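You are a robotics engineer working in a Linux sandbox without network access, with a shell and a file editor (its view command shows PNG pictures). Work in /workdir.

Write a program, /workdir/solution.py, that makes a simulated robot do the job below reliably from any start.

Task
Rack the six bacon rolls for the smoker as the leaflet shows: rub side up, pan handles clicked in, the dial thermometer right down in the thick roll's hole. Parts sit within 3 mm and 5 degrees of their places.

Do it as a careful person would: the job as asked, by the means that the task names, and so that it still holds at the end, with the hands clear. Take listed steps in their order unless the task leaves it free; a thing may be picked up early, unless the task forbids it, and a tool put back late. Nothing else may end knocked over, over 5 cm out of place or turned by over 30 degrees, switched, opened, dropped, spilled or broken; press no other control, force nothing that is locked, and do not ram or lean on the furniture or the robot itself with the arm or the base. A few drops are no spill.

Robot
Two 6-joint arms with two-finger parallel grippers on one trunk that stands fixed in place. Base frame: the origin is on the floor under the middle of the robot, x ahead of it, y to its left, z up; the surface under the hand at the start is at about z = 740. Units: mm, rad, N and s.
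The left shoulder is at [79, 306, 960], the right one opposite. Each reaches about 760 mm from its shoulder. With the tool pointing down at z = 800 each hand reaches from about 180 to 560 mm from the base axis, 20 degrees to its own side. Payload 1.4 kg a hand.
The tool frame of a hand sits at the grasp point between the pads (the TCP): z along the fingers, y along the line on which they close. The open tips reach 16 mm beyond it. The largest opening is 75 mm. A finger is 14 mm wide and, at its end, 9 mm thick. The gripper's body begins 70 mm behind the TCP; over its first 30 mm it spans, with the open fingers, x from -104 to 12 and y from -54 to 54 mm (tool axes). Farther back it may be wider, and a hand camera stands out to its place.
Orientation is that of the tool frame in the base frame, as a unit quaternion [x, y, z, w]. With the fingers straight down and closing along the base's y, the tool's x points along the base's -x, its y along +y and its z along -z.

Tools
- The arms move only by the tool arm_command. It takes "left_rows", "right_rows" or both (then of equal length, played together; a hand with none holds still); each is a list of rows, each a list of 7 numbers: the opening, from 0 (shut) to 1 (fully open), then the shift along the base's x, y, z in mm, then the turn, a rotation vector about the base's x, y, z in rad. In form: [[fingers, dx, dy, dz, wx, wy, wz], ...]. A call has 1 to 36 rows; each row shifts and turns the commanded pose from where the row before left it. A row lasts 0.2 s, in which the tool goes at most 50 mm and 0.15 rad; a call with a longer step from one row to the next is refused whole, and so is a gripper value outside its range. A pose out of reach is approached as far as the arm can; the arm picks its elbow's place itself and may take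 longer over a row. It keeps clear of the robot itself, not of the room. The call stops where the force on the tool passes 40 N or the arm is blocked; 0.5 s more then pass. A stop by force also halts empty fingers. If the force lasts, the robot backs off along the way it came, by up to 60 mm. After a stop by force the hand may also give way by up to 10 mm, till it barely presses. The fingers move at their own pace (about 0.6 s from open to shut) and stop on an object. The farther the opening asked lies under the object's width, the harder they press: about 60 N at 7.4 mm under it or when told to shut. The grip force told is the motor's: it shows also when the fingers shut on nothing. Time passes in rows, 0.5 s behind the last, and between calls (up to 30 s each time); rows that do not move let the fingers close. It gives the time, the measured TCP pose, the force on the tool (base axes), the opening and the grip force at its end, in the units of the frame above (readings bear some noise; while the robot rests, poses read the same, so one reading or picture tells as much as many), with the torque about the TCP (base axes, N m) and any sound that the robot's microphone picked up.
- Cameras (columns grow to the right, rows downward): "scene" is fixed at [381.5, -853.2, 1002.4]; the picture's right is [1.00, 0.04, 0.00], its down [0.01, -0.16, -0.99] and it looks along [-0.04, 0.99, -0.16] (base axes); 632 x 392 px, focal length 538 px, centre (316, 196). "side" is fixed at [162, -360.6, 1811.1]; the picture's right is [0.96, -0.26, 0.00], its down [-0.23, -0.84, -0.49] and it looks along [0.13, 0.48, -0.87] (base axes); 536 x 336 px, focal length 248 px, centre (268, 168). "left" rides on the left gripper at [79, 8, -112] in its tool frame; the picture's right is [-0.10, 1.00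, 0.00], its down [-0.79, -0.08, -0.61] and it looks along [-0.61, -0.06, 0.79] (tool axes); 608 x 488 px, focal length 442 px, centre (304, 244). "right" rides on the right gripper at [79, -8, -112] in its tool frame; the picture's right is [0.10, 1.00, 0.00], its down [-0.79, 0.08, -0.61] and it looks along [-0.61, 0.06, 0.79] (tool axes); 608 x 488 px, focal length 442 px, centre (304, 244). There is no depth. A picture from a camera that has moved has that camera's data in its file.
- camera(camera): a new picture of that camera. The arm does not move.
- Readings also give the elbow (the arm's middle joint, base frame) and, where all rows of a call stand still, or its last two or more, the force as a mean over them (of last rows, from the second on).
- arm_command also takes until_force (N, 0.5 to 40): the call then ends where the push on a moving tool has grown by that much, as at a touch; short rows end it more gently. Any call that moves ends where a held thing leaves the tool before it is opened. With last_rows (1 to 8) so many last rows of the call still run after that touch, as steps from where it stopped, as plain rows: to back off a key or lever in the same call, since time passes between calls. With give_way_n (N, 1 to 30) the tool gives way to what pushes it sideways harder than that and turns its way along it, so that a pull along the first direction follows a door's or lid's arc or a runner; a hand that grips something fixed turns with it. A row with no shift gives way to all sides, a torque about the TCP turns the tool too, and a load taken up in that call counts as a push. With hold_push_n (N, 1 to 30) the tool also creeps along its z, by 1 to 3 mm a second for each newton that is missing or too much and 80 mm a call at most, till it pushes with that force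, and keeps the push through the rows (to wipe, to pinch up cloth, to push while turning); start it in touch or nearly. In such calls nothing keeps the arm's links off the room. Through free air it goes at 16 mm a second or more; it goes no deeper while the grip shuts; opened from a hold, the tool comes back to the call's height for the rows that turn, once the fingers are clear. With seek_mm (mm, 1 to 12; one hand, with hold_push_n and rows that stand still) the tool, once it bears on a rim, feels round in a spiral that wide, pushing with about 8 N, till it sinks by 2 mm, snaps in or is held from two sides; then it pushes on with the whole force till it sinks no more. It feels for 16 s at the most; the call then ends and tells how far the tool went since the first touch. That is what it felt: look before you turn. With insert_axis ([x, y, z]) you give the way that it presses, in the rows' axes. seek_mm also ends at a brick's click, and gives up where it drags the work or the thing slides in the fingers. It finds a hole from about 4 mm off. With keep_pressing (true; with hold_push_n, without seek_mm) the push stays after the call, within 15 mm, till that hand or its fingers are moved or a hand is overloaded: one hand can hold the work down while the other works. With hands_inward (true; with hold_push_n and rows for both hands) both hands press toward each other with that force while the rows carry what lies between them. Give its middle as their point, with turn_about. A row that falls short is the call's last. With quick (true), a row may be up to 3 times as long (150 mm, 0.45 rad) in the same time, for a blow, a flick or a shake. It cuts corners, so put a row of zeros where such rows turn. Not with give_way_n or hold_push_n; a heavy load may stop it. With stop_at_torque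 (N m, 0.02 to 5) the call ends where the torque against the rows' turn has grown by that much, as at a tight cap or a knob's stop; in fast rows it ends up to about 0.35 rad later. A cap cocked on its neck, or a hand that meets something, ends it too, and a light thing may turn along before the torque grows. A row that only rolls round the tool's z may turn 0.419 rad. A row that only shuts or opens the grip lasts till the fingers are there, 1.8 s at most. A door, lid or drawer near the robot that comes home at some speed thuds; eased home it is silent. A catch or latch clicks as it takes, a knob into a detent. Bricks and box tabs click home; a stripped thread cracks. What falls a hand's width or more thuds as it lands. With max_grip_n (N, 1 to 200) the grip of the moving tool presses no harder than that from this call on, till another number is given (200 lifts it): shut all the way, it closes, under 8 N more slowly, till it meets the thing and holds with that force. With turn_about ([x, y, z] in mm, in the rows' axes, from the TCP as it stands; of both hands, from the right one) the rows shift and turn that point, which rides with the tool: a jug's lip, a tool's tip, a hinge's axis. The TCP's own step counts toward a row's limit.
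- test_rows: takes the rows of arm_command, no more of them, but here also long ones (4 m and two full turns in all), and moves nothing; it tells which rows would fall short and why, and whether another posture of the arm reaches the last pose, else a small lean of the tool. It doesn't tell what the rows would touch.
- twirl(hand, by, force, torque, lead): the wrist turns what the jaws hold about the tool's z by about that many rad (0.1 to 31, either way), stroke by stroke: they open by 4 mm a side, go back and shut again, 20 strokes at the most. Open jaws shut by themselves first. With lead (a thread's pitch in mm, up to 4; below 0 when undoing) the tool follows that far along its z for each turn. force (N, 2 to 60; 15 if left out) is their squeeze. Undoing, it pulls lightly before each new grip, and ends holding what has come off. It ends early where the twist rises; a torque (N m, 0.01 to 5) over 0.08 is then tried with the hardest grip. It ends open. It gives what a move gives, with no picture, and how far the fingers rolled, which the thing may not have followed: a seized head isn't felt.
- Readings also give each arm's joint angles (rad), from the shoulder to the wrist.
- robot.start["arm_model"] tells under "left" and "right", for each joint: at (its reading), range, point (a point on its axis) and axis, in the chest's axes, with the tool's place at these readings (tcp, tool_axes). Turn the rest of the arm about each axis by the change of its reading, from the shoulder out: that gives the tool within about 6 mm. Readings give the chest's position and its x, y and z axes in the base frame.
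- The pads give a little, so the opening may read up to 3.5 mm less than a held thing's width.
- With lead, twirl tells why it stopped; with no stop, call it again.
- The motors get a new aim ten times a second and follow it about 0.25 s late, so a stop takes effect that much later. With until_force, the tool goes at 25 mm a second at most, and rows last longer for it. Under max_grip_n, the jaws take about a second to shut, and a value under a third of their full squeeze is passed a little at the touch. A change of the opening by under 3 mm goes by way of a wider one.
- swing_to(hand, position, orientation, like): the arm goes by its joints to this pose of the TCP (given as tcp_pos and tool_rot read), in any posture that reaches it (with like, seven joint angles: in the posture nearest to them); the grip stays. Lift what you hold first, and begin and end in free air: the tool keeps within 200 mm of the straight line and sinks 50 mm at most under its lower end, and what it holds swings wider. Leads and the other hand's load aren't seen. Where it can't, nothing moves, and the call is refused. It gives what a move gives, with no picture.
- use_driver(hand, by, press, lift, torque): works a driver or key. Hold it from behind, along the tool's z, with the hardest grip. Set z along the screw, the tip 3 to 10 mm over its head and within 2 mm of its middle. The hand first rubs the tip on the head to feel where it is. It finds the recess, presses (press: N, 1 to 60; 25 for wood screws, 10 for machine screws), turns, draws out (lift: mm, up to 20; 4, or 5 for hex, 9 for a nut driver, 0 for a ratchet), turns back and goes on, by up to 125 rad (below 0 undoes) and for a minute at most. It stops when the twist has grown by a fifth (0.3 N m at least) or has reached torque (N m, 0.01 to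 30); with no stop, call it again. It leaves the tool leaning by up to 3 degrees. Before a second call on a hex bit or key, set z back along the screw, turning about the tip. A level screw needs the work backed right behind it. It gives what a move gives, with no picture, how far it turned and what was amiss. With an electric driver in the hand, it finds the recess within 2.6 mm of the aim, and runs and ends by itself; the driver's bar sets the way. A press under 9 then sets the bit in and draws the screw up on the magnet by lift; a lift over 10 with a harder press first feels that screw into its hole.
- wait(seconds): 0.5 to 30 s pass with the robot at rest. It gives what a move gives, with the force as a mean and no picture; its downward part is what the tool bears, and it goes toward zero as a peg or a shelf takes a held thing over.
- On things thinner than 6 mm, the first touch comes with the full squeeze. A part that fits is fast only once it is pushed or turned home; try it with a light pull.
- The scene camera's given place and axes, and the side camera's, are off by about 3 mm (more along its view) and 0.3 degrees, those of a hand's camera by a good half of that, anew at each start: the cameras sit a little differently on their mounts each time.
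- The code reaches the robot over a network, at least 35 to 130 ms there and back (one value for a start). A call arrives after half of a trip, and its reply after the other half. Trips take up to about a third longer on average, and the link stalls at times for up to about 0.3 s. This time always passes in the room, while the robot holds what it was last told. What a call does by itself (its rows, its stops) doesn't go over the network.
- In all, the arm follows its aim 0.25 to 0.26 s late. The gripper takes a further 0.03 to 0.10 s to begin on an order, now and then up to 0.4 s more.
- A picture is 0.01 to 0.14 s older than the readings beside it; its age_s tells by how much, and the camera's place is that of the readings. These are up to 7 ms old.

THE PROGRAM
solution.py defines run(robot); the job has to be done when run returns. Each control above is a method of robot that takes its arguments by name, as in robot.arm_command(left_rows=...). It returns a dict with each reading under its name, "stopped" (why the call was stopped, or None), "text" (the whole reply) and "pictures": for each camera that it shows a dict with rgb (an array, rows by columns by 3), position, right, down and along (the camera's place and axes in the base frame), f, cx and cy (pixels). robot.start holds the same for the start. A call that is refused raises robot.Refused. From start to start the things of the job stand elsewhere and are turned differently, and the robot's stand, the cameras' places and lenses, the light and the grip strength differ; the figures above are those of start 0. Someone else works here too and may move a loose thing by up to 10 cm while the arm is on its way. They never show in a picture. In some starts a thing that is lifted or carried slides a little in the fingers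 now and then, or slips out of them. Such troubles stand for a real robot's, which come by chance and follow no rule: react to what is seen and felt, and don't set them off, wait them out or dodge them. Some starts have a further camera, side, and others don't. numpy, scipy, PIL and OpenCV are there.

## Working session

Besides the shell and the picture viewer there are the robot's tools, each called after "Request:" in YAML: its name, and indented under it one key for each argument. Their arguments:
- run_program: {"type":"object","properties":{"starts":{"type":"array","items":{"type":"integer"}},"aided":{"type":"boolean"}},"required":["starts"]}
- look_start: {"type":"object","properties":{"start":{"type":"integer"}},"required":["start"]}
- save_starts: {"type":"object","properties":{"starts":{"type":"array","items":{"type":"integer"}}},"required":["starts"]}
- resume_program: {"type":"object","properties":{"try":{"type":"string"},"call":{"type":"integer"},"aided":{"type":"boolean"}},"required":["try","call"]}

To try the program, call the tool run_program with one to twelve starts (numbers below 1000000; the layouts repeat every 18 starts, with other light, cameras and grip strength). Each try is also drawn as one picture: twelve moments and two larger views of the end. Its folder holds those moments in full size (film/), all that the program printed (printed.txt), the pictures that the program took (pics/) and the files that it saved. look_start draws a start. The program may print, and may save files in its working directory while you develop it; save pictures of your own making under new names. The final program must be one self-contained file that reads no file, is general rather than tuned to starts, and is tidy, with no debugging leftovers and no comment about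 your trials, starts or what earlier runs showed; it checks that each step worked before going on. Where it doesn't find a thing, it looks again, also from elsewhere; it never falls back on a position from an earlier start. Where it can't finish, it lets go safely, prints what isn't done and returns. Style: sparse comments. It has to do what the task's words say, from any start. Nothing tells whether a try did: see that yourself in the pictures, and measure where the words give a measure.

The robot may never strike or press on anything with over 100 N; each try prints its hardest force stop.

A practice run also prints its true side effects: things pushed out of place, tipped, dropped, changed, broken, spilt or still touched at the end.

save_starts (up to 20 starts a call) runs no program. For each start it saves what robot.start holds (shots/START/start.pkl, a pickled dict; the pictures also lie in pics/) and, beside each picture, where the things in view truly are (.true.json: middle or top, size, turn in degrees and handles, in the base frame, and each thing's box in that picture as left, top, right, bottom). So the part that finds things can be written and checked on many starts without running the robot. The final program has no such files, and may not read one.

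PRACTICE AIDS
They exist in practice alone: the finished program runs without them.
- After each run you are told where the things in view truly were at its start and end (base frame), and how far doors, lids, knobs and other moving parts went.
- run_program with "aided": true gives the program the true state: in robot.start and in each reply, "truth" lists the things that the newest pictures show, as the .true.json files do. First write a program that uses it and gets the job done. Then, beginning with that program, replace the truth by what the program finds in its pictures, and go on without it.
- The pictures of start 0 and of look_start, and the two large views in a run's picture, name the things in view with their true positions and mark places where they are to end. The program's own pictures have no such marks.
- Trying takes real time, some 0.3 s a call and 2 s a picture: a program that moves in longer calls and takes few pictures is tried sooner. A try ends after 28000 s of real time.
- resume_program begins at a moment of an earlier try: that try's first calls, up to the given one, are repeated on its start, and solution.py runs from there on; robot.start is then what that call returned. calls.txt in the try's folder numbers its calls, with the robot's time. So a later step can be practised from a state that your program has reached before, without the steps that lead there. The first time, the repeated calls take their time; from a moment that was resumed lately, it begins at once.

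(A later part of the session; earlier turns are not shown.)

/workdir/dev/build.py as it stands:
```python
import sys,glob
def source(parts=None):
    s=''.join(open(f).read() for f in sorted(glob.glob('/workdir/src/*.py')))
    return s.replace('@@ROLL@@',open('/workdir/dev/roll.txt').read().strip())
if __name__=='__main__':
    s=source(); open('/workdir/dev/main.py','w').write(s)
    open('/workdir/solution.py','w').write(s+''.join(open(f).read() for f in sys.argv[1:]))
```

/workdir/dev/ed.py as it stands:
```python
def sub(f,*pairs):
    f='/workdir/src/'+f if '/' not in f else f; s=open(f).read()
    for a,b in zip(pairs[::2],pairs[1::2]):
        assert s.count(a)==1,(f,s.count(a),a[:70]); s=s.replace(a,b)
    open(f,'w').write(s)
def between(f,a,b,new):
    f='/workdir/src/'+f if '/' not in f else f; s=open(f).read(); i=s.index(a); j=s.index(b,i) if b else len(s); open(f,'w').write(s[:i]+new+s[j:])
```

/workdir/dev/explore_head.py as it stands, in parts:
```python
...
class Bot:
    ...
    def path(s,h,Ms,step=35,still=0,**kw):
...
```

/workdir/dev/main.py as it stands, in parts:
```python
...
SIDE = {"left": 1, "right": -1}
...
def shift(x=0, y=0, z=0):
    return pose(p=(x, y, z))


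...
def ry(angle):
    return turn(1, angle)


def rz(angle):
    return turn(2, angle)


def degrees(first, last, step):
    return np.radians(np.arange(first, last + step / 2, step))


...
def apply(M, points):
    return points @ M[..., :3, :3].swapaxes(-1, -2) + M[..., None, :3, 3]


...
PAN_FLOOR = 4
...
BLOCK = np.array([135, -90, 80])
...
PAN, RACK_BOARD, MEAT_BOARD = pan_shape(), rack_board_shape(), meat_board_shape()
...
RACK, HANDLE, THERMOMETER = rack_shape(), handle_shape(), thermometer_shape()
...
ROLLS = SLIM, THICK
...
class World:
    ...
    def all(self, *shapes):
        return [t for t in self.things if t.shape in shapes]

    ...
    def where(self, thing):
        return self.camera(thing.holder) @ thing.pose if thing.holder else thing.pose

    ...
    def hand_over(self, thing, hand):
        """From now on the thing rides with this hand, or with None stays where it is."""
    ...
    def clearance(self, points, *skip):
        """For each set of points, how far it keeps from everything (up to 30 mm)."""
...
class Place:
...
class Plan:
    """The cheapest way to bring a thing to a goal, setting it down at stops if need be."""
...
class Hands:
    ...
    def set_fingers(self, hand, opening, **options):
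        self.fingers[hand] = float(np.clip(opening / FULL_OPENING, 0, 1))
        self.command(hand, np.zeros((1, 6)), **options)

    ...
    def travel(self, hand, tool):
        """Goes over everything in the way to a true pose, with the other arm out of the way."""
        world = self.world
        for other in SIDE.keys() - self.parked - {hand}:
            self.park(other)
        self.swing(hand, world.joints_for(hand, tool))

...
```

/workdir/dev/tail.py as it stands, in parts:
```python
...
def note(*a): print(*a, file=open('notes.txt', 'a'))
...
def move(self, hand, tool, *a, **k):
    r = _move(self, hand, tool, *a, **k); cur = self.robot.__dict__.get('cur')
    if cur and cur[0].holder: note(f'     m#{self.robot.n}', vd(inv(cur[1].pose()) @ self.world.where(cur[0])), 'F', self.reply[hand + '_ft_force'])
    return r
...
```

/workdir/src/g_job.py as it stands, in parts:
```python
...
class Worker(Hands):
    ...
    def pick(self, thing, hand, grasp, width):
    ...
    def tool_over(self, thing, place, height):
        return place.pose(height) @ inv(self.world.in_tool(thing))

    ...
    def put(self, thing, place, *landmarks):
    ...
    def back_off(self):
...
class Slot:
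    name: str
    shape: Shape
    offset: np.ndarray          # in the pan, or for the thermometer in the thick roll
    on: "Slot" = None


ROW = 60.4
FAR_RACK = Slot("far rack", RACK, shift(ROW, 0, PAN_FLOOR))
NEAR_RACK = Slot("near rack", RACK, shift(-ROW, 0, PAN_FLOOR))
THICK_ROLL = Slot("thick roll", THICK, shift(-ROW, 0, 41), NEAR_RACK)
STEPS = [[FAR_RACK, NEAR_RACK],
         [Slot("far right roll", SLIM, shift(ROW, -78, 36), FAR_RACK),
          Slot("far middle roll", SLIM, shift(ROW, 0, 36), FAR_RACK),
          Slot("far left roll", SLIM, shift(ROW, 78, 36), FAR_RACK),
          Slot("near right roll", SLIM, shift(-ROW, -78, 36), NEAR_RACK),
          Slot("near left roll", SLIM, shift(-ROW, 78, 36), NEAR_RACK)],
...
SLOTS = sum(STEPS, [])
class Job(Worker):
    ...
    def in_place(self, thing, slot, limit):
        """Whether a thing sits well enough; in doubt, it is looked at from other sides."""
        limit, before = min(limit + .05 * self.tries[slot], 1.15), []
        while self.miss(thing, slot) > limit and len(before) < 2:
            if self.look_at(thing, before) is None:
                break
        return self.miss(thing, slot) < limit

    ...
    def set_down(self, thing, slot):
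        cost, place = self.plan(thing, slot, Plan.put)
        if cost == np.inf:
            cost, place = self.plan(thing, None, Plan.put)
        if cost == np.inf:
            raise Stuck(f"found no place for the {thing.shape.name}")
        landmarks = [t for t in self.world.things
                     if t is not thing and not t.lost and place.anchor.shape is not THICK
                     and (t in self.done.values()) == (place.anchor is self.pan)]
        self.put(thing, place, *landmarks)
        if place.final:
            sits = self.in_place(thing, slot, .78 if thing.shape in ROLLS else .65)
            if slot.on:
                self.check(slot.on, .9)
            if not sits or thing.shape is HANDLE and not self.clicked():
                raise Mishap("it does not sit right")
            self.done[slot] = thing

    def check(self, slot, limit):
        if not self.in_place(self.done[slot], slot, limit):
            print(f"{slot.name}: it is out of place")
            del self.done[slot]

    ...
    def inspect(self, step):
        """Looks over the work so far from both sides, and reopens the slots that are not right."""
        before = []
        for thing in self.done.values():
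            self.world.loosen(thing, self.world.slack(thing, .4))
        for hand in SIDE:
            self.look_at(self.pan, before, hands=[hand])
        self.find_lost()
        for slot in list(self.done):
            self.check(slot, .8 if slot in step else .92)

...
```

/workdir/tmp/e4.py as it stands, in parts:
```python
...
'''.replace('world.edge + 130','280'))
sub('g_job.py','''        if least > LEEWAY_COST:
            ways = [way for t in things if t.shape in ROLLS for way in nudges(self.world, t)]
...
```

```bash
cd /workdir && cat > tmp/e7.py <<'E'
import sys; sys.path.insert(0,'dev')
from ed import *
sub('g_job.py','''            sits = self.in_place(thing, slot, .78 if thing.shape in ROLLS else .65)
            if slot.on:
                self.check(slot.on, .9)
''','''            sits = self.in_place(thing, slot, slot.limit)
            if slot.on:
                self.check(slot.on, LAST_LIMIT)
''','''            self.check(slot, .8 if slot in step else .92)''','''            self.check(slot, slot.limit if slot in step else LAST_LIMIT)''',
'''    on: "Slot" = None

''','''    on: "Slot" = None
    limit: float = .73          # share of the allowed miss that is put up with at first

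''','''ROW = 60.4
FAR_RACK = Slot("far rack", RACK, shift(ROW, 0, PAN_FLOOR))
NEAR_RACK = Slot("near rack", RACK, shift(-ROW, 0, PAN_FLOOR))
''','''LAST_LIMIT = .86                # and once the later steps have begun
ROW = 60.4
FAR_RACK = Slot("far rack", RACK, shift(ROW, 0, PAN_FLOOR), limit=.63)
NEAR_RACK = Slot("near rack", RACK, shift(-ROW, 0, PAN_FLOOR), limit=.63)
''')
E
python tmp/e7.py; cat > tmp/lie.py <<'E'

_finish = Job.finish
del STEPS[-1]; del SLOTS[-2:]
def finish(self):
    w = self.world; rng = np.random.default_rng(int(self.robot.start['pictures']['left']['rgb'].sum()) % 100000); slot = SLOTS[-1]
    whole = list(STEPS); del STEPS[-1]; _finish(self); STEPS[:] = whole[-1:]
    for k in range(3):
        t, = w.all(THERMOMETER); board, = w.all(MEAT_BOARD)
        try:
            for _ in range(60):
                xy = BLOCK[:2] + rz(rng.uniform(0, 7))[:2, 0] * rng.uniform(45, 110); R = rz(rng.uniform(0, 7)) @ ry(np.pi / 2)
                M = shift(*xy, 38) @ R @ shift(z=40); pts = apply(board.pose @ M, THERMOMETER.hull)
                if w.clearance(pts[None], t)[0] < 4: continue
                places = [Place(board, M @ s) for s in rz(degrees(0, 330, 30))]
                cost, *how = Plan(w, t, places).pick()
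                if cost < 60: break
            else: continue
            self.done.pop(slot, None); self.pick(t, *how); cost, place = Plan(w, t, places).put(); hand = t.holder
            self.travel(hand, self.tool_over(t, place, 40)); self.move(hand, self.tool_over(t, place, 0), pace=6); note('DROP', w.where(t)[:3, 3], w.where(t)[:3, 2]); print('laid', xy.round(), w.where(t)[:3, 2].round(1))
            w.hand_over(t, None); self.set_fingers(hand, 75); t.lost = True; self.back_off(); w.sore = {h: [] for h in SIDE}; self.tries.clear()
        except Mishap as m: print('prestep', m); self.back_off()
        _finish(self); print('inserted after', self.tries[slot])
Job.finish = finish
E
python dev/build.py dev/tail.py tmp/lie.py; awk 'length>100' src/*.py
```

```text
(no output)
```

Request:
run_program:
  starts: [414,415,416,417,412,413]
  aided: true

```text
start 414: the program ran to its end; ended at 1115 s after 402 calls; force stops 0; side effects: none; picture: runs/044_start414/film.png
truly, at the start (base frame, mm): blue drip pan middle [415.0, 92.0, 755.0], turned -90.0 degrees; wire cradle rack middle [322.0, -240.0, 763.0], turned -89.0 degrees; wire cradle rack middle [460.0, -237.0, 763.0], turned -89.0 degrees; slim bacon roll middle [339.0, 527.0, 766.0], turned -10.0 degrees; slim bacon roll middle [328.0, 392.0, 768.0], turned -93.0 degrees; slim bacon roll middle [331.0, 310.0, 768.0], turned -89.0 degrees; slim bacon roll middle [465.0, 310.0, 768.0], turned -92.0 degrees; slim bacon roll middle [467.0, 389.0, 768.0], turned -87.0 degrees; thick bacon roll middle [541.0, 547.0, 767.0], turned -78.0 degrees; dial meat thermometer middle [565.0, 302.0, 798.0], turned -90.0 degrees; red pan handle middle [555.0, -160.0, 795.0], turned 1.0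 degrees; red pan handle middle [558.0, -310.0, 795.0], turned 1.0 degrees; rack board middle [420.0, -238.0, 758.0], turned -89.0 degrees; white meat board middle [430.0, 392.0, 780.0], turned -90.0 degrees
truly, at the end (base frame, mm): blue drip pan middle [415.0, 92.0, 755.0], turned -90.0 degrees; wire cradle rack middle [354.0, 93.0, 757.0], turned -90.0 degrees; wire cradle rack middle [476.0, 93.0, 757.0], turned -90.0 degrees; slim bacon roll middle [355.0, 170.0, 776.0], turned -90.0 degrees; slim bacon roll middle [354.0, 14.0, 776.0], turned -90.0 degrees; slim bacon roll middle [475.0, 15.0, 776.0], turned -90.0 degrees; slim bacon roll middle [476.0, 91.0, 776.0], turned -90.0 degrees; slim bacon roll middle [476.0, 170.0, 776.0], turned -90.0 degrees; thick bacon roll middle [354.0, 92.0, 781.0], turned -91.0 degrees; dial meat thermometer middle [519.0, 240.0, 765.0], turned -122.0 degrees; red pan handle middle [555.0, -160.0, 795.0], turned 1.0 degrees; red pan handle middle [558.0, -310.0, 795.0], turned 1.0 degrees; white meat board middle [430.0, 392.0, 780.0], turned -90.0 degrees; rack board middle [420.0, -238.0, 758.0], turned -89.0 degrees
truly, parts that move: brown takeout box right inner wall turns from 90 (shut) to 0 (open) degrees: 0 at the start, 0 to 0 on the way, 0 at the end; brown takeout box right front ear turns from 90 (shut) to 0 (open) degrees: -0 at the start, -0 to -0 on the way, -0 at the end; brown takeout box right outer wall turns from 90 (shut) to 0 (open) degrees: 0 at the start, 0 to 0 on the way, 0 at the end; smoker lid turns from 0 (shut) to 102 (open) degrees: -0 at the start, -0 to -0 on the way, -0 at the end
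laid [ 90. -32.] [-1.  0.  0.]
inserted after 1
laid [  90. -123.] [-1.  -0.1  0. ]
Stopped: not found: thermometer. Not done: thermometer

start 415: the program ran to its end; ended at 1742 s after 627 calls; force stops 0; side effects: none; picture: runs/044_start415/film.png
truly, at the start (base frame, mm): blue drip pan middle [415.0, 42.0, 755.0], turned -90.0 degrees; wire cradle rack middle [327.0, -275.0, 763.0], turned -90.0 degrees; wire cradle rack middle [465.0, -274.0, 763.0], turned -90.0 degrees; slim bacon roll middle [295.0, 459.0, 768.0], turned -79.0 degrees; slim bacon roll middle [328.0, 342.0, 768.0], turned -93.0 degrees; slim bacon roll middle [331.0, 260.0, 768.0], turned -89.0 degrees; slim bacon roll middle [465.0, 260.0, 768.0], turned -92.0 degrees; slim bacon roll middle [467.0, 339.0, 768.0], turned -87.0 degrees; thick bacon roll middle [488.0, 501.0, 767.0], turned -64.0 degrees; dial meat thermometer middle [565.0, 252.0, 798.0], turned -90.0 degrees; red pan handle middle [561.0, -198.0, 795.0], turned 0.0 degrees; red pan handle middle [562.0, -348.0, 795.0], turned 0.0 degrees; rack board middle [425.0, -274.0, 758.0], turned -90.0 degrees; white meat board middle [430.0, 342.0, 780.0], turned -90.0 degrees
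truly, at the end (base frame, mm): blue drip pan middle [415.0, 42.0, 755.0], turned -90.0 degrees; wire cradle rack middle [354.0, 43.0, 757.0], turned -90.0 degrees; wire cradle rack middle [475.0, 43.0, 757.0], turned -90.0 degrees; slim bacon roll middle [355.0, -35.0, 776.0], turned -90.0 degrees; slim bacon roll middle [476.0, 121.0, 776.0], turned -90.0 degrees; slim bacon roll middle [354.0, 120.0, 776.0], turned -90.0 degrees; slim bacon roll middle [474.0, -35.0, 776.0], turned -90.0 degrees; slim bacon roll middle [475.0, 41.0, 776.0], turned -91.0 degrees; thick bacon roll middle [355.0, 43.0, 781.0], turned -90.0 degrees; dial meat thermometer middle [497.0, 245.0, 775.0], turned 66.0 degrees; red pan handle middle [561.0, -198.0, 795.0], turned 0.0 degrees; red pan handle middle [562.0, -348.0, 795.0], turned 0.0 degrees; white meat board middle [430.0, 342.0, 780.0], turned -90.0 degrees; rack board middle [425.0, -274.0, 758.0], turned -90.0 degrees
truly, parts that move: smoker lid turns from 0 (shut) to 102 (open) degrees: -0 at the start, -0 to -0 on the way, -0 at the end; smoker chimney cap turns from 0 (shut) to 100 (open) degrees: 100 at the start, 100 to 100 on the way, 100 at the end
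far middle roll: the slim roll slipped out
far middle roll: the hand met something
laid [103.   7.] [-0.7  0.7  0. ]
thick roll: it is out of place
far right roll: it is out of place
inserted after 2
laid [ 68. -99.] [-0.9  0.4  0. ]
Stopped: not found: thermometer. Not done: thermometer

start 416: the program ran to its end; ended at 1000 s after 387 calls; force stops 0; side effects: none; picture: runs/044_start416/film.png
truly, at the start (base frame, mm): blue drip pan middle [365.0, 42.0, 755.0], turned -90.0 degrees; wire cradle rack middle [278.0, -297.0, 763.0], turned -90.0 degrees; wire cradle rack middle [416.0, -296.0, 763.0], turned -90.0 degrees; slim bacon roll middle [265.0, 459.0, 768.0], turned -144.0 degrees; slim bacon roll middle [280.0, 342.0, 768.0], turned -93.0 degrees; slim bacon roll middle [283.0, 260.0, 768.0], turned -89.0 degrees; slim bacon roll middle [417.0, 261.0, 768.0], turned -92.0 degrees; slim bacon roll middle [419.0, 340.0, 768.0], turned -87.0 degrees; thick bacon roll middle [463.0, 483.0, 770.0], turned -174.0 degrees; dial meat thermometer middle [517.0, 253.0, 798.0], turned -90.0 degrees; red pan handle middle [512.0, -220.0, 795.0], turned 0.0 degrees; red pan handle middle [513.0, -370.0, 795.0], turned 0.0 degrees; rack board middle [376.0, -296.0, 758.0], turned -90.0 degrees; white meat board middle [382.0, 343.0, 780.0], turned -90.0 degrees
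truly, at the end (base frame, mm): blue drip pan middle [365.0, 42.0, 755.0], turned -90.0 degrees; wire cradle rack middle [305.0, 41.0, 757.0], turned -90.0 degrees; wire cradle rack middle [425.0, 43.0, 757.0], turned -90.0 degrees; slim bacon roll middle [304.0, 120.0, 776.0], turned -90.0 degrees; slim bacon roll middle [305.0, -35.0, 776.0], turned -90.0 degrees; slim bacon roll middle [427.0, -35.0, 776.0], turned -90.0 degrees; slim bacon roll middle [426.0, 43.0, 776.0], turned -90.0 degrees; slim bacon roll middle [426.0, 121.0, 776.0], turned -90.0 degrees; thick bacon roll middle [305.0, 42.0, 781.0], turned -89.0 degrees; dial meat thermometer middle [462.0, 303.0, 775.0], turned 114.0 degrees; red pan handle middle [512.0, -220.0, 795.0], turned 0.0 degrees; red pan handle middle [513.0, -370.0, 795.0], turned 0.0 degrees; white meat board middle [382.0, 343.0, 780.0], turned -90.0 degrees; rack board middle [376.0, -296.0, 758.0], turned -90.0 degrees
truly, parts that move: smoker lid turns from 0 (shut) to 102 (open) degrees: -0 at the start, -0 to -0 on the way, -0 at the end
far rack: it does not sit right
near left roll: it does not sit right
laid [ 78. -39.] [-1.  -0.3  0. ]
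Stopped: not found: thermometer. Not done: thermometer

start 417: the program ran to its end; ended at 855 s after 327 calls; force stops 0; side effects: none; picture: runs/044_start417/film.png
truly, at the start (base frame, mm): blue drip pan middle [315.0, 42.0, 755.0], turned -90.0 degrees; wire cradle rack middle [230.0, -267.0, 763.0], turned -89.0 degrees; wire cradle rack middle [368.0, -265.0, 763.0], turned -89.0 degrees; slim bacon roll middle [229.0, 455.0, 768.0], turned -12.0 degrees; slim bacon roll middle [208.0, 348.0, 768.0], turned -95.0 degrees; slim bacon roll middle [208.0, 266.0, 768.0], turned -91.0 degrees; slim bacon roll middle [342.0, 262.0, 768.0], turned -94.0 degrees; slim bacon roll middle [347.0, 341.0, 768.0], turned -89.0 degrees; thick bacon roll middle [353.0, 423.0, 773.0], turned -93.0 degrees; dial meat thermometer middle [442.0, 250.0, 798.0], turned -92.0 degrees; red pan handle middle [463.0, -189.0, 795.0], turned 1.0 degrees; red pan handle middle [465.0, -339.0, 795.0], turned 1.0 degrees; white meat board middle [310.0, 345.0, 780.0], turned -92.0 degrees; rack board middle [328.0, -266.0, 758.0], turned -89.0 degrees
truly, at the end (base frame, mm): blue drip pan middle [315.0, 42.0, 755.0], turned -90.0 degrees; wire cradle rack middle [255.0, 42.0, 757.0], turned -90.0 degrees; wire cradle rack middle [375.0, 42.0, 757.0], turned -90.0 degrees; slim bacon roll middle [255.0, 120.0, 776.0], turned -90.0 degrees; slim bacon roll middle [256.0, -36.0, 776.0], turned -90.0 degrees; slim bacon roll middle [376.0, 41.0, 776.0], turned -90.0 degrees; slim bacon roll middle [375.0, -35.0, 776.0], turned -90.0 degrees; slim bacon roll middle [375.0, 119.0, 776.0], turned -90.0 degrees; thick bacon roll middle [255.0, 42.0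, 781.0], turned -90.0 degrees; dial meat thermometer middle [376.0, 259.0, 763.0], turned 11.0 degrees; red pan handle middle [463.0, -189.0, 795.0], turned 1.0 degrees; red pan handle middle [465.0, -339.0, 795.0], turned 1.0 degrees; white meat board middle [310.0, 345.0, 780.0], turned -92.0 degrees; rack board middle [328.0, -266.0, 758.0], turned -89.0 degrees
truly, parts that move: smoker lid turns from 0 (shut) to 102 (open) degrees: -0 at the start, -0 to -0 on the way, -0 at the end; smoker chimney cap turns from 0 (shut) to 100 (open) degrees: 100 at the start, 100 to 100 on the way, 100 at the end
far rack: it does not sit right
laid [ 70. -79.] [-0.2  1.   0. ]
Stopped: not found: thermometer. Not done: thermometer

start 412: the program ran to its end; ended at 1721 s after 698 calls; force stops 0; side effects: none; picture: runs/044_start412/film.png
truly, at the start (base frame, mm): blue drip pan middle [515.0, 92.0, 755.0], turned -90.0 degrees; wire cradle rack middle [415.0, -264.0, 763.0], turned -89.0 degrees; wire cradle rack middle [553.0, -262.0, 763.0], turned -89.0 degrees; slim bacon roll middle [397.0, 522.0, 767.0], turned 160.0 degrees; slim bacon roll middle [413.0, 392.0, 768.0], turned -90.0 degrees; slim bacon roll middle [420.0, 311.0, 768.0], turned -86.0 degrees; slim bacon roll middle [554.0, 317.0, 768.0], turned -89.0 degrees; slim bacon roll middle [552.0, 396.0, 768.0], turned -84.0 degrees; thick bacon roll middle [619.0, 575.0, 767.0], turned -103.0 degrees; dial meat thermometer middle [654.0, 314.0, 798.0], turned -87.0 degrees; red pan handle middle [647.0, -185.0, 795.0], turned 1.0 degrees; red pan handle middle [650.0, -335.0, 795.0], turned 1.0 degrees; white meat board middle [515.0, 397.0, 780.0], turned -87.0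 degrees; rack board middle [513.0, -262.0, 758.0], turned -89.0 degrees
truly, at the end (base frame, mm): blue drip pan middle [515.0, 92.0, 755.0], turned -90.0 degrees; wire cradle rack middle [456.0, 91.0, 757.0], turned -90.0 degrees; wire cradle rack middle [576.0, 93.0, 757.0], turned 90.0 degrees; slim bacon roll middle [456.0, 169.0, 776.0], turned -90.0 degrees; slim bacon roll middle [455.0, 14.0, 776.0], turned -90.0 degrees; slim bacon roll middle [576.0, 93.0, 776.0], turned -90.0 degrees; slim bacon roll middle [577.0, 14.0, 776.0], turned -89.0 degrees; slim bacon roll middle [575.0, 169.0, 776.0], turned -90.0 degrees; thick bacon roll middle [455.0, 92.0, 781.0], turned -90.0 degrees; dial meat thermometer middle [454.0, 93.0, 810.0], turned 62.0 degrees; red pan handle middle [647.0, -185.0, 795.0], turned 1.0 degrees; red pan handle middle [650.0, -335.0, 795.0], turned 1.0 degrees; white meat board middle [516.0, 397.0, 780.0], turned -87.0 degrees; rack board middle [513.0, -262.0, 758.0], turned -89.0 degrees
truly, parts that move: brown takeout box right inner wall turns from 90 (shut) to 0 (open) degrees: 0 at the start, 0 to 0 on the way, 0 at the end; smoker lid turns from 0 (shut) to 102 (open) degrees: -0 at the start, -0 to -0 on the way, -0 at the end
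far right roll: it does not sit right
far middle roll: it does not sit right
far middle roll: the slim roll is gone
laid [ 52. -61.] [-0.7 -0.7 -0. ]
inserted after 1
laid [  38. -139.] [-1.  -0.1  0. ]
inserted after 2
laid [  71. -119.] [-0.2  1.   0. ]
inserted after 1

start 413: the program ran to its end; ended at 1158 s after 474 calls; force stops 0; side effects: none; picture: runs/044_start413/film.png
truly, at the start (base frame, mm): blue drip pan middle [415.0, -8.0, 755.0], turned -90.0 degrees; wire cradle rack middle [329.0, -322.0, 763.0], turned -87.0 degrees; wire cradle rack middle [467.0, -315.0, 763.0], turned -87.0 degrees; slim bacon roll middle [359.0, 409.0, 768.0], turned -6.0 degrees; slim bacon roll middle [315.0, 304.0, 768.0], turned -98.0 degrees; slim bacon roll middle [311.0, 222.0, 768.0], turned -94.0 degrees; slim bacon roll middle [445.0, 211.0, 768.0], turned -97.0 degrees; slim bacon roll middle [453.0, 290.0, 768.0], turned -92.0 degrees; thick bacon roll middle [507.0, 400.0, 773.0], turned -166.0 degrees; dial meat thermometer middle [544.0, 195.0, 798.0], turned -95.0 degrees; red pan handle middle [560.0, -236.0, 795.0], turned 3.0 degrees; red pan handle middle [566.0, -386.0, 795.0], turned 3.0 degrees; white meat board middle [417.0, 296.0, 780.0], turned -95.0 degrees; rack board middle [427.0, -317.0, 758.0], turned -87.0 degrees
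truly, at the end (base frame, mm): blue drip pan middle [415.0, -8.0, 755.0], turned -90.0 degrees; wire cradle rack middle [355.0, -7.0, 757.0], turned 90.0 degrees; wire cradle rack middle [476.0, -8.0, 757.0], turned -90.0 degrees; slim bacon roll middle [355.0, 71.0, 776.0], turned -90.0 degrees; slim bacon roll middle [355.0, -85.0, 776.0], turned -90.0 degrees; slim bacon roll middle [475.0, -8.0, 776.0], turned -90.0 degrees; slim bacon roll middle [475.0, -85.0, 776.0], turned -90.0 degrees; slim bacon roll middle [475.0, 70.0, 776.0], turned -90.0 degrees; thick bacon roll middle [358.0, -9.0, 781.0], turned -90.0 degrees; dial meat thermometer middle [356.0, -9.0, 810.0], turned 89.0 degrees; red pan handle middle [560.0, -236.0, 795.0], turned 3.0 degrees; red pan handle middle [566.0, -386.0, 795.0], turned 3.0 degrees; white meat board middle [418.0, 295.0, 780.0], turned -95.0 degrees; rack board middle [427.0, -317.0, 758.0], turned -87.0 degrees
truly, parts that move: smoker lid turns from 0 (shut) to 102 (open) degrees: -0 at the start, -0 to -0 on the way, -0 at the end; smoker chimney cap turns from 0 (shut) to 100 (open) degrees: 100 at the start, 100 to 100 on the way, 100 at the end
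near rack: the rack has moved
laid [ 53. -93.] [0.5 0.9 0. ]
inserted after 1
laid [ 75. -35.] [0.7 0.7 0. ]
inserted after 1
laid [ 71. -14.] [ 0.7 -0.8 -0. ]
inserted after 2
```

```bash
cd /workdir && ls runs | tail -12 && wc -l src/*.py && for s in 414 415 416 417; do echo == $s; grep -n -E "^(WORK_ON|PICK|PUT|MISHAP|LOCATE|INSPECT|DROP|NUDGE|  =>|   #)" runs/044_start$s/notes.txt | tail -12 | cut -c1-200; done
```

```text
043_start406
043_start407
043_start408
043_start409
043_start410
043_start411
044_start412
044_start413
044_start414
044_start415
044_start416
044_start417
   213 src/a_base.py
   284 src/b_shapes.py
   358 src/c_vision.py
   403 src/d_world.py
   168 src/e_plan.py
   237 src/f_hands.py
   481 src/g_job.py
  2144 total
== 414
176:DROP [500.9 349.9 778.6] [-1.  0.  0.]
178:WORK_ON thermometer
179:LOCATE ther
185:PICK ther left w=47 at [512.8 349.3 773.9] z=[0.54, -0.01, -0.84] y=[0.02, 1.0, -0.0]
190:PUT ther w=45.2 final=True at [366.3  87.6 851. ] z=[-0.33, -0.54, -0.77] intool [ 2.5 -0.1  2.6]
192:LOCATE thick
201:  => off [ 0.8 -2.1 -0.7  0.7 -0.9  0.5]
202:INSPECT thermometer
205:PICK ther left w=47 at [363.8  88.3 850.7] z=[-0.32, -0.56, -0.76] y=[-0.85, 0.53, -0.04]
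210:DROP [498.6 252.8 777.4] [-1.  -0.1  0. ]
212:WORK_ON thermometer
213:LOCATE ther
== 415
310:PUT ther w=45.1 final=True at [360.9  39.8 851.4] z=[0.33, 0.09, -0.94] intool [-1.8  0.6  1.6]
318:  => off [ 3.5 -2.  -0.2  1.9  2.6 -0.2]
319:INSPECT thermometer
324:WORK_ON far right roll
325:PICK slim1 right w=43 at [481.8 -36.8 774.7] z=[0.11, 0.13, -0.99] y=[0.01, 0.99, 0.13]
330:PUT slim1 w=41.4 final=True at [481.1 -38.6 775.6] z=[0.12, 0.13, -0.98] intool [ 0.4  0.7 11.9]
338:  => off [-1.  -0.2  0.3 -0.6  0.5  0.1]
339:INSPECT thermometer
344:PICK ther left w=47 at [359.6  37.7 851.3] z=[-0.18, -0.71, -0.68] y=[-0.96, 0.27, -0.02]
349:DROP [468.2 255.2 778.6] [-0.9  0.4  0. ]
351:WORK_ON thermometer
352:LOCATE ther
== 416
162:PUT slim2 w=42.0 final=True at [303.  114.8 776.4] z=[-0.01, 0.13, -0.99] intool [-0.8 -0.2  8.5]
170:  => off [-0.3  0.1  0.4  0.1 -0.1  0.2]
171:INSPECT far right roll
174:WORK_ON thick roll
175:PICK thick left w=55 at [463.6 478.9 767.8] z=[-0.04, -0.06, -1.0] y=[1.0, 0.09, -0.04]
180:PUT thick w=53.7 final=True at [305.2  36.8 781.5] z=[-0.14, 0.0, -0.99] intool [ 0.3 -0.2 11.9]
189:  => off [ 0.3  0.3  0.2  0.6 -0.6  0.3]
190:INSPECT thick roll
193:PICK ther left w=47 at [518.3 249.4 837.1] z=[0.32, 0.57, -0.76] y=[0.86, -0.51, -0.02]
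198:DROP [420.8 288.5 777.3] [-1.  -0.3  0. ]
200:WORK_ON thermometer
201:LOCATE ther
== 417
142:PUT slim2 w=42.4 final=True at [255.4 121.7 776.2] z=[-0.01, -0.0, -1.0] intool [ 0.1  0.1 10. ]
149:  => off [ 0.2 -0.2  0.2  0.  -0.1  0.1]
150:INSPECT far right roll
153:WORK_ON thick roll
154:PICK thick left w=55 at [353.3 426.  772.8] z=[-0.01, 0.0, -1.0] y=[0.05, 1.0, -0.0]
159:PUT thick w=53.7 final=True at [256.   43.7 781.3] z=[-0.0, -0.01, -1.0] intool [ 0.7  0.8 10.9]
166:  => off [ 0.8  0.2  0.3  0.  -0.3 -0.1]
167:INSPECT thick roll
170:PICK ther left w=47 at [443.8 251.6 837.6] z=[0.76, -0.0, -0.65] y=[0.0, 1.0, -0.0]
175:DROP [369.  304.3 777.4] [-0.2  1.   0. ]
177:WORK_ON thermometer
178:LOCATE ther
```

```bash
cd /workdir && cat src/d_world.py
```

```text
# ---------------------------------------------------------------- what is known

# An arm's errors: joint offsets, joint sag, base shift, a part that changes with posture, and
# the camera's seat.
ARM_ERROR = np.hstack([[.05] * 6, 1e-4, [.015] * 4, 1e-4, [20] * 3, [.6] * 3, [.0025] * 3,
                       [1.8] * 3, [.004] * 3])
POSTURE_ERROR = np.arange(15, 21)
ARM_STATE = {"left": np.arange(27), "right": 27 + np.arange(27)}
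SLIP = spread(2, .4, 2, .015, .06, .015)        # in the tool frame
CLOSING = spread(.6, 1.5, .6, .04, .015, .04)
SMOKER = np.array([(200, 900, 700, 400, 230, 260, 0)])
HINTS = {RACK_BOARD: (HANDLE, chain(QUARTERS[1::2], pose(p=-HANDLE_BLOCKS))),
         HANDLE: (RACK_BOARD, chain(pose(p=HANDLE_BLOCKS), QUARTERS[1])),
         MEAT_BOARD: (THERMOMETER, chain(QUARTERS, shift(*-BLOCK))),
         THERMOMETER: (MEAT_BOARD, shift(*BLOCK)[None])}


@dataclass(eq=False)
class Thing:
    shape: Shape
    pose: np.ndarray            # in the base frame, or in the camera of the hand that holds it
    state: np.ndarray           # where its pose, and the bias of its matches, are in the filter
    bias_state: np.ndarray
    bias: np.ndarray = 0
    eye: np.ndarray = 0         # from where it was last seen, in its own frame
    holder: str = None
    width: float = 0            # of the fingers round it
    lost: bool = False
    doubts: int = 0             # looks since it was found lying oddly, till another view agrees
    misses: int = 0             # how often it could not be made out between the fingers


def turned(M):
    """Carries a covariance from a frame's parent axes into the frame's own."""
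    return adjoint(pose(M[:3, :3].T))


class World:
    """A Kalman filter over both arms' errors and all things' poses."""

    def __init__(self):
        self.error = {hand: np.zeros(27) for hand in SIDE}
        self.P = spread(ARM_ERROR, ARM_ERROR)
        self.joints, self.things, self.slopes = {}, [], {}
        self.fences = [(TRUNK, np.eye(4)), (SMOKER, np.eye(4))]
        self.edge = 100                             # of the table, at the robot's side
        self.sore = {hand: [] for hand in SIDE}     # tool poses at which something went wrong
        for hand, s in SIDE.items():
            # Taken together, the errors leave a tool within millimetres of where it is read.
            q, J = backward(hand, shift(380, 150 * s, 800) @ DOWN), np.zeros((2, len(self.P)))
            nudged = self.tool(hand, q, 1e-5 * np.eye(27)) - forward(hand, q)
            J[:, ARM_STATE[hand]] = nudged[:, :2, 3].T * 1e5
            self.measure(lambda: (np.zeros(2), J, spread(6, 6)))

    def all(self, *shapes):
        return [t for t in self.things if t.shape in shapes]

    def held(self, hand):
        return next((t for t in self.things if t.holder == hand), None)

    def fade(self, i, keep, sigma):
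        self.P[i] *= keep
        self.P[:, i] *= keep
        self.P[i, i] += (1 - keep ** 2) * sigma ** 2

    def correct(self, step):
        for hand in SIDE:
            self.error[hand] += step[ARM_STATE[hand]]
        for thing in self.things:
            thing.pose = thing.pose @ twist(step[thing.state])
            thing.bias = thing.bias + step[thing.bias_state]

    def measure(self, model):
        """Takes in a measurement; model() gives its miss, slopes and covariance."""
        total = np.zeros(len(self.P))
        for _ in range(2):
            miss, J, R = model()
            K = np.linalg.solve(J @ self.P @ J.T + R, J @ self.P).T
            step = K @ (miss + J @ total) - total
            total += step
            self.correct(step)
        self.P -= K @ J @ self.P
        self.P = (self.P + self.P.T) / 2

    def surprise(self, miss, J, R):
        return miss @ np.linalg.solve(J @ self.P @ J.T + R, miss)

    # the arms

    def moved(self, hand, q):
        if hand in self.joints:
            far, angle = gap(forward(hand, self.joints[hand]), forward(hand, q))
            keep = np.exp(-(far + 200 * angle) / 150)
            self.error[hand][POSTURE_ERROR] *= keep
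            self.fade(ARM_STATE[hand][POSTURE_ERROR], keep, ARM_ERROR[POSTURE_ERROR])
        self.joints[hand] = q
        self.slopes.pop(hand, None)

    @staticmethod
    def levers(hand, q):
        heights = forward(hand, np.vstack([q, q + 1e-4 * np.eye(6)]))[:, 2, 3]
        return (heights[1:] - heights[0]) * 1e4 / 300

    def tool(self, hand, q=None, e=None):
        q = self.joints[hand] if q is None else q
        e = self.error[hand] if e is None else e
        true = q + e[..., :6] + e[..., 6:12] * self.levers(hand, q if q.ndim == 1 else q[0])
        return pose(p=e[..., 12:15]) @ forward(hand, true) @ twist(e[..., 15:21])

    def camera(self, hand, e=None):
        e = self.error[hand] if e is None else e
        return self.tool(hand, e=e) @ twist(e[..., 21:]) @ CAMERA[hand]

    def camera_slopes(self, hand):
        if hand not in self.slopes:
            nudged = self.camera(hand, self.error[hand] + 1e-5 * np.eye(27))
            self.slopes[hand] = untwist(inv(self.camera(hand)) @ nudged).T * 1e5
        return self.slopes[hand]

    def sure_of(self, hand):
        """Whether pictures have told where this hand's camera points."""
        J, i = self.camera_slopes(hand)[3:], ARM_STATE[hand]
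        return np.trace(J @ self.P[np.ix_(i, i)] @ J.T) < .07 ** 2

    def joints_for(self, hand, tool):
        """The readings at which the tool truly has this pose."""
        e = self.error[hand]
        true = backward(hand, pose(p=-e[12:15]) @ tool @ inv(twist(e[15:21])))
        q = true - e[:6]
        if q.ndim == 1:
            q = q - e[6:12] * self.levers(hand, np.maximum(q, JOINT_LOW))
        q[..., 2] = np.minimum(q[..., 2], true[..., 2] + .12)
        return q

    # the things

    def where(self, thing):
        return self.camera(thing.holder) @ thing.pose if thing.holder else thing.pose

    def in_tool(self, thing):
        return inv(self.tool(thing.holder)) @ self.where(thing)

    def in_camera(self, thing, hand):
        """The thing's pose in a camera, and how that changes with the filter's state."""
        M = inv(self.camera(hand)) @ self.where(thing)
        J = np.zeros((6, len(self.P)))
        J[:, thing.state] = np.eye(6)
        J[:, ARM_STATE[hand]] -= adjoint(inv(M)) @ self.camera_slopes(hand)
        if thing.holder:
            J[:, ARM_STATE[thing.holder]] += (adjoint(inv(thing.pose))
                                              @ self.camera_slopes(thing.holder))
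        return M, J

    def add(self, shape):
        self.things.append(Thing(shape, np.eye(4), *(len(self.P) + np.arange(12).reshape(2, 6))))
        self.P = np.pad(self.P, (0, 12))
        return self.things[-1]

    def reset(self, thing, M, covariance):
        self.fade(thing.state, 0, 0)
        self.fade(thing.bias_state, 0, 1)
        thing.pose, thing.bias, thing.lost = M, np.zeros(6), False
        self.loosen(thing, covariance)

    def reframe(self, thing, M):
        """Puts a thing's frame at M in its present frame."""
        F = np.eye(len(self.P))
        F[np.ix_(thing.state, thing.state)] = adjoint(inv(M))
        thing.pose, self.P = thing.pose @ M, F @ self.P @ F.T

    def loosen(self, thing, covariance):
        self.P[np.ix_(thing.state, thing.state)] += covariance

    def slack(self, thing, size):
        """Covariance for having slipped in the fingers, or having been pushed."""
        if thing.holder:
            A = adjoint(inv(self.in_tool(thing)))
            rolling = spread(0, 0, 0, .05 * (thing.shape in (HANDLE, *ROLLS)), 0, 0)
            return (A @ SLIP @ A.T + rolling) * size ** 2
        if thing.shape.grasps is None:
            return spread(2, 2, .01, 1e-4, 1e-4, .015) * size ** 2
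        return spread(2, 2, 1, .08 if thing.shape in ROLLS else .04, .02, .03) * size ** 2

    def hand_over(self, thing, hand):
        """From now on the thing rides with this hand, or with None stays where it is."""
        arm, F = hand or thing.holder, np.eye(len(self.P))
        M = inv(self.camera(arm)) @ self.where(thing)
        F[np.ix_(thing.state, ARM_STATE[arm])] = ((-1 if hand else 1) * adjoint(inv(M))
                                                  @ self.camera_slopes(arm))
        self.P = F @ self.P @ F.T
        thing.pose, thing.holder = M if hand else self.where(thing), hand

    def compare(self, thing, hand, found):
        """A match's miss, slopes and noise. Most of its error lasts while the view does."""
        M, J = self.in_camera(thing, hand)
        size = np.repeat([1, 50], 3)
        values, axes = np.linalg.eigh(found.covariance * np.outer(size, size))
        J[:, thing.bias_state] = L = axes * np.sqrt(2 * values) @ axes.T / size[:, None]
        return untwist(inv(M) @ found.pose) - L @ thing.bias, J, found.covariance / 2

    def update(self, thing, hand, found):
        self.measure(lambda: self.compare(thing, hand, found))

    def new_view(self, thing, M):
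        eye = inv(M)[:3, 3]
        keep = np.exp(-2 * norm(eye - thing.eye) / norm(eye))
        thing.eye, thing.bias = eye, keep * thing.bias
        self.fade(thing.bias_state, keep, 1)

    def rests(self, thing, anchor, height):
        """Takes in that a thing rests at this height in the anchor's frame, if that can be so."""
        def model():
            hand = thing.holder or "left"
            (A, JA), (B, JB) = self.in_camera(anchor, hand), self.in_camera(thing, hand)
            M = inv(A) @ B
            J = M[2, :3] @ (JB - adjoint(inv(M)) @ JA)[:3]
            return np.array([height - M[2, 3]]), J[None], spread(.4)

        if self.surprise(*model()) < 12:
            self.measure(model)

    # pictures

    def blockers(self, camera, skip, *more):
        bodies = [(t.shape.boxes, self.where(t)) for t in self.things
                  if t.shape.solid and not t.lost and t not in skip]
        bodies += [(TRUNK + (0, 0, 0, 22, 22, 0, 0), np.eye(4)), *more]
        frames = np.vstack([inv(M @ pose(p=boxes[:, :3])) for boxes, M in bodies])
        return frames @ camera, np.vstack([boxes[:, 3:6] for boxes, _ in bodies])

    def match(self, picture, thing, slack, least_share, rolled=0):
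        M, J = self.in_camera(thing, picture.hand)
        S = J @ self.P @ J.T + spread([.4] * 3, [.004] * 3) + slack
        blockers = self.blockers(self.camera(picture.hand), [thing])
        found = match(picture, thing.shape, M @ rx(rolled), S, blockers, least_share)
        if found and thing.shape is SLIM and not thing.holder:
            found.quality /= 1 + wrong_roll(picture, SLIM, found.pose, blockers)
        return found

    def check_arm(self, picture, pan):
        """Trusts both an arm and the pan's place less if the pan fits best well off it."""
        i, doubt, slack = ARM_STATE[picture.hand], spread(.5 * ARM_ERROR), self.slack(pan, 4)
        J = self.in_camera(pan, picture.hand)[1][:, i]
        tight, free = (self.match(picture, pan, S, .5) for S in (0, slack + J @ doubt @ J.T))
        if tight and free and free.quality > max(tight.quality - .01, .8):
            miss, slopes, noise = self.compare(pan, picture.hand, free)
            if self.surprise(miss, slopes, noise + self.slack(pan, 1)) > 30:
                self.P[np.ix_(i, i)] += doubt
                self.loosen(pan, slack)

    def refind(self, picture, thing):
        """Matches a thing ever farther from its pose. Rates it: 0 not in sight, over 1 there."""
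        hand, shape, rating, best = picture.hand, thing.shape, 0, None
        swivels = (.2, -.2, .5, -.5) if thing.holder and shape is HANDLE else ()
        for size, rolled in [(0, 0), (1, 0), (3, 0)] + [(3, angle) for angle in swivels]:
            slack = self.slack(thing, size)
            found = self.match(picture, thing, slack, .3 if size else shape.glimpse, rolled)
            if found is None:
                break
            miss, slopes, noise = self.compare(thing, hand, found)
            worth = max(found.quality - .025 * size / found.share, .01) / shape.good
            if self.surprise(miss, slopes, noise + slack) > 20:
                worth = min(worth, .7)
            if (worth > 1 or found.share > .5) and worth > rating + .06 * (rating > 1):
                rating, best = worth, (slack, found)
            glimpsed = found.share < .5 and not thing.holder
            if worth > (1 if glimpsed else 1.2) and (glimpsed or found.quality > .8):
                break
        if rating > 1:
            self.loosen(thing, best[0])
            self.update(thing, hand, best[1])
            thing.doubts *= not best[1].telling
        return rating

    def track(self, picture):
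        """Matches the known things. Gives, for each that the picture tells of, if it is there."""
        ratings = {}
        for thing in self.things:
            M = self.in_camera(thing, picture.hand)[0]
            if not thing.lost and picture.shows(apply(M, thing.shape.hull)).any():
                self.loosen(thing, self.slack(thing, .03))
                self.new_view(thing, M)
                if thing.shape is PAN:
                    self.check_arm(picture, thing)
                ratings[thing] = self.refind(picture, thing)
                if thing.holder and 0 < ratings[thing] <= 1:
                    self.loosen(thing, self.slack(thing, 3))
        seen = {t: bool(r > 1) for t, r in ratings.items() if r and not .72 < r <= 1}
        for thing in seen:
            if not thing.holder and (ratings[thing] < .65 or self.fenced(thing.pose[:3, 3])):
                thing.lost = any(seen.values())
        return seen

    def discover(self, picture, shapes, seen, thorough):
        """Searches a picture for things of these shapes, besides those seen in it."""
        hand, shape, sure = picture.hand, shapes[0], self.sure_of(picture.hand)

        def known():
            return [t for t in self.all(*shapes) if seen.get(t, sure and not t.lost)]

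        def missing():
            return sum(s.count for s in shapes) - len(known())

        for k, rest in enumerate(shape.rests if thorough else shape.rests[:1]):
            if not missing():
                return
            taken = [apply(self.where(t), t.shape.hull) for t in known()]
            hits = scan(picture, self.camera(hand), rest, taken, self.edge, missing() + 5)
            hints, hits = ([M for M in spots if not self.fenced(M[:3, 3] + (0, 0, TABLE + 30))]
                           for spots in (self.hints(shape) * (k == 0), hits))
            for hit in hints + hits[:missing() + 2]:
                best = missing() and self.examine(picture, shapes, k, hit)
                if best and not any(self.in_line(t, hand, best[3]) for t in known()):
                    thing = self.adopt(hand, seen, *best)
                    if thing:
                        seen[thing] = True
                        thing.doubts = max(thing.doubts, int(k > 0 or best[1][2, 2] < .9))

    def hints(self, shape):
        """Where a board, or what stands in its blocks, would be to judge by the other."""
        other, offsets = HINTS.get(shape, (None, None))
        return [level(M) for thing in self.all(other)[:1] for M in self.where(thing) @ offsets]

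    def fenced(self, point):
        return any(box_distance(apply(inv(M), point[None]), boxes) < 3 for boxes, M in self.fences)

    def overlap(self, thing, M):
        return norm(self.where(thing)[:3, 3] - M[:3, 3]) < 30

    def in_line(self, thing, hand, found):
        sight = unit(found.pose[:3, 3])
        return norm(np.cross(self.in_camera(thing, hand)[0][:3, 3], sight)) < 25

    def floats(self, thing):
        return self.clearance(apply(thing.pose, thing.shape.hull)[None], thing)[0] > 16

    def examine(self, picture, shapes, k, spot):
        """The best match among the shapes and their variants at a spot on the table."""
        hand, best, in_block = picture.hand, None, shapes[0] is THERMOMETER and not k
        least = .34 if in_block else .42 if shapes[0] in BOARDS else .6
        arm = self.P[np.ix_(ARM_STATE[hand], ARM_STATE[hand])]
        near = [t for t in self.all(*shapes) if self.overlap(t, spot @ shapes[0].rests[k].pose)]
        block = MEAT_BOARD.boxes[1:], spot @ shift(*-BLOCK[:2], TABLE)
        blockers = self.blockers(self.camera(hand), near, *[block] * in_block)
        for n, variant in enumerate(shapes[0].rests[k].variants):
            for shape in shapes:
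                rest, sigma = shape.rests[k].pose, shape.rests[k].sigma
                M = spot @ rest @ variant
                A = turned(rest @ variant)
                guess = inv(self.camera(hand)) @ M
                J = adjoint(inv(guess)) @ self.camera_slopes(hand)
                S = J @ arm @ J.T
                # The search has already told where in the picture it is.
                across = np.c_[guess[:2, :3], np.zeros((2, 3))] @ S
                S -= across.T @ np.linalg.solve(across[:, :3] @ guess[:2, :3].T + np.eye(2), across)
                found = match(picture, shape, guess, S + A @ spread(sigma) @ A.T, blockers,
                              least - (.25 if n and shape is RACK else .1))
                if (found and found.quality > (best[3].quality if best else shape.good + .07)
                        and (shape is RACK or found.share > least) and found.telling
                        and not wrong_roll(picture, shape, found.pose, blockers)):
                    free = spread(np.add(sigma, (40, 40, 0, 0, 0, .4)))
                    best = shape, M, A @ free @ A.T, found
            if n % 2 and best and best[3].quality > best[0].good + .18:
                break
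        if best and best[0] in ROLLS:
            shape, found = which_roll(picture, best[3].pose, blockers)
            best = found and (shape, *best[1:3], found)
        return best if best and best[3].share > least else None

    def adopt(self, hand, seen, shape, M, covariance, found):
        others = sorted((t for t in self.all(shape) if not seen.get(t) and not t.holder),
                        key=lambda t: norm(t.pose[:3, 3] - M[:3, 3]))
        for thing, twin in itertools.product(others, HEADINGS[:1 + shape.two_way]):
            A = adjoint(twin)
            alike = Match(found.pose @ twin, A @ found.covariance @ A.T, found.quality, found.share)
            if not thing.lost and self.surprise(*self.compare(thing, hand, alike)) < 40:
                self.update(thing, hand, alike)
                return thing
        thing = next((t for t in others if t.lost or self.overlap(t, M)), None)
        if thing is None and len(self.all(shape)) < shape.count:
            thing = self.add(shape)
        if thing:
            self.reset(thing, M, covariance)
            self.update(thing, hand, found)
        return thing

    # room

    def clearance(self, points, *skip):
        """For each set of points, how far it keeps from everything (up to 30 mm)."""
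        least = np.minimum(points[..., 2].min(-1) - TABLE, 30)
        bodies = [(t.shape.boxes, t.pose) for t in self.things
                  if not (t.holder or t.lost or t in skip)]
        which = np.repeat(np.arange(len(points)), points.shape[1])
        points = points.reshape(-1, 3)
        for boxes, M in bodies + self.fences:
            local = apply(inv(M), points)
            near = np.all((local > (boxes[:, :3] - boxes[:, 3:6]).min(0) - 30)
                          & (local < (boxes[:, :3] + boxes[:, 3:6]).max(0) + 30), 1)
            np.minimum.at(least, which[near], box_distance(local[near], boxes))
        return least
```

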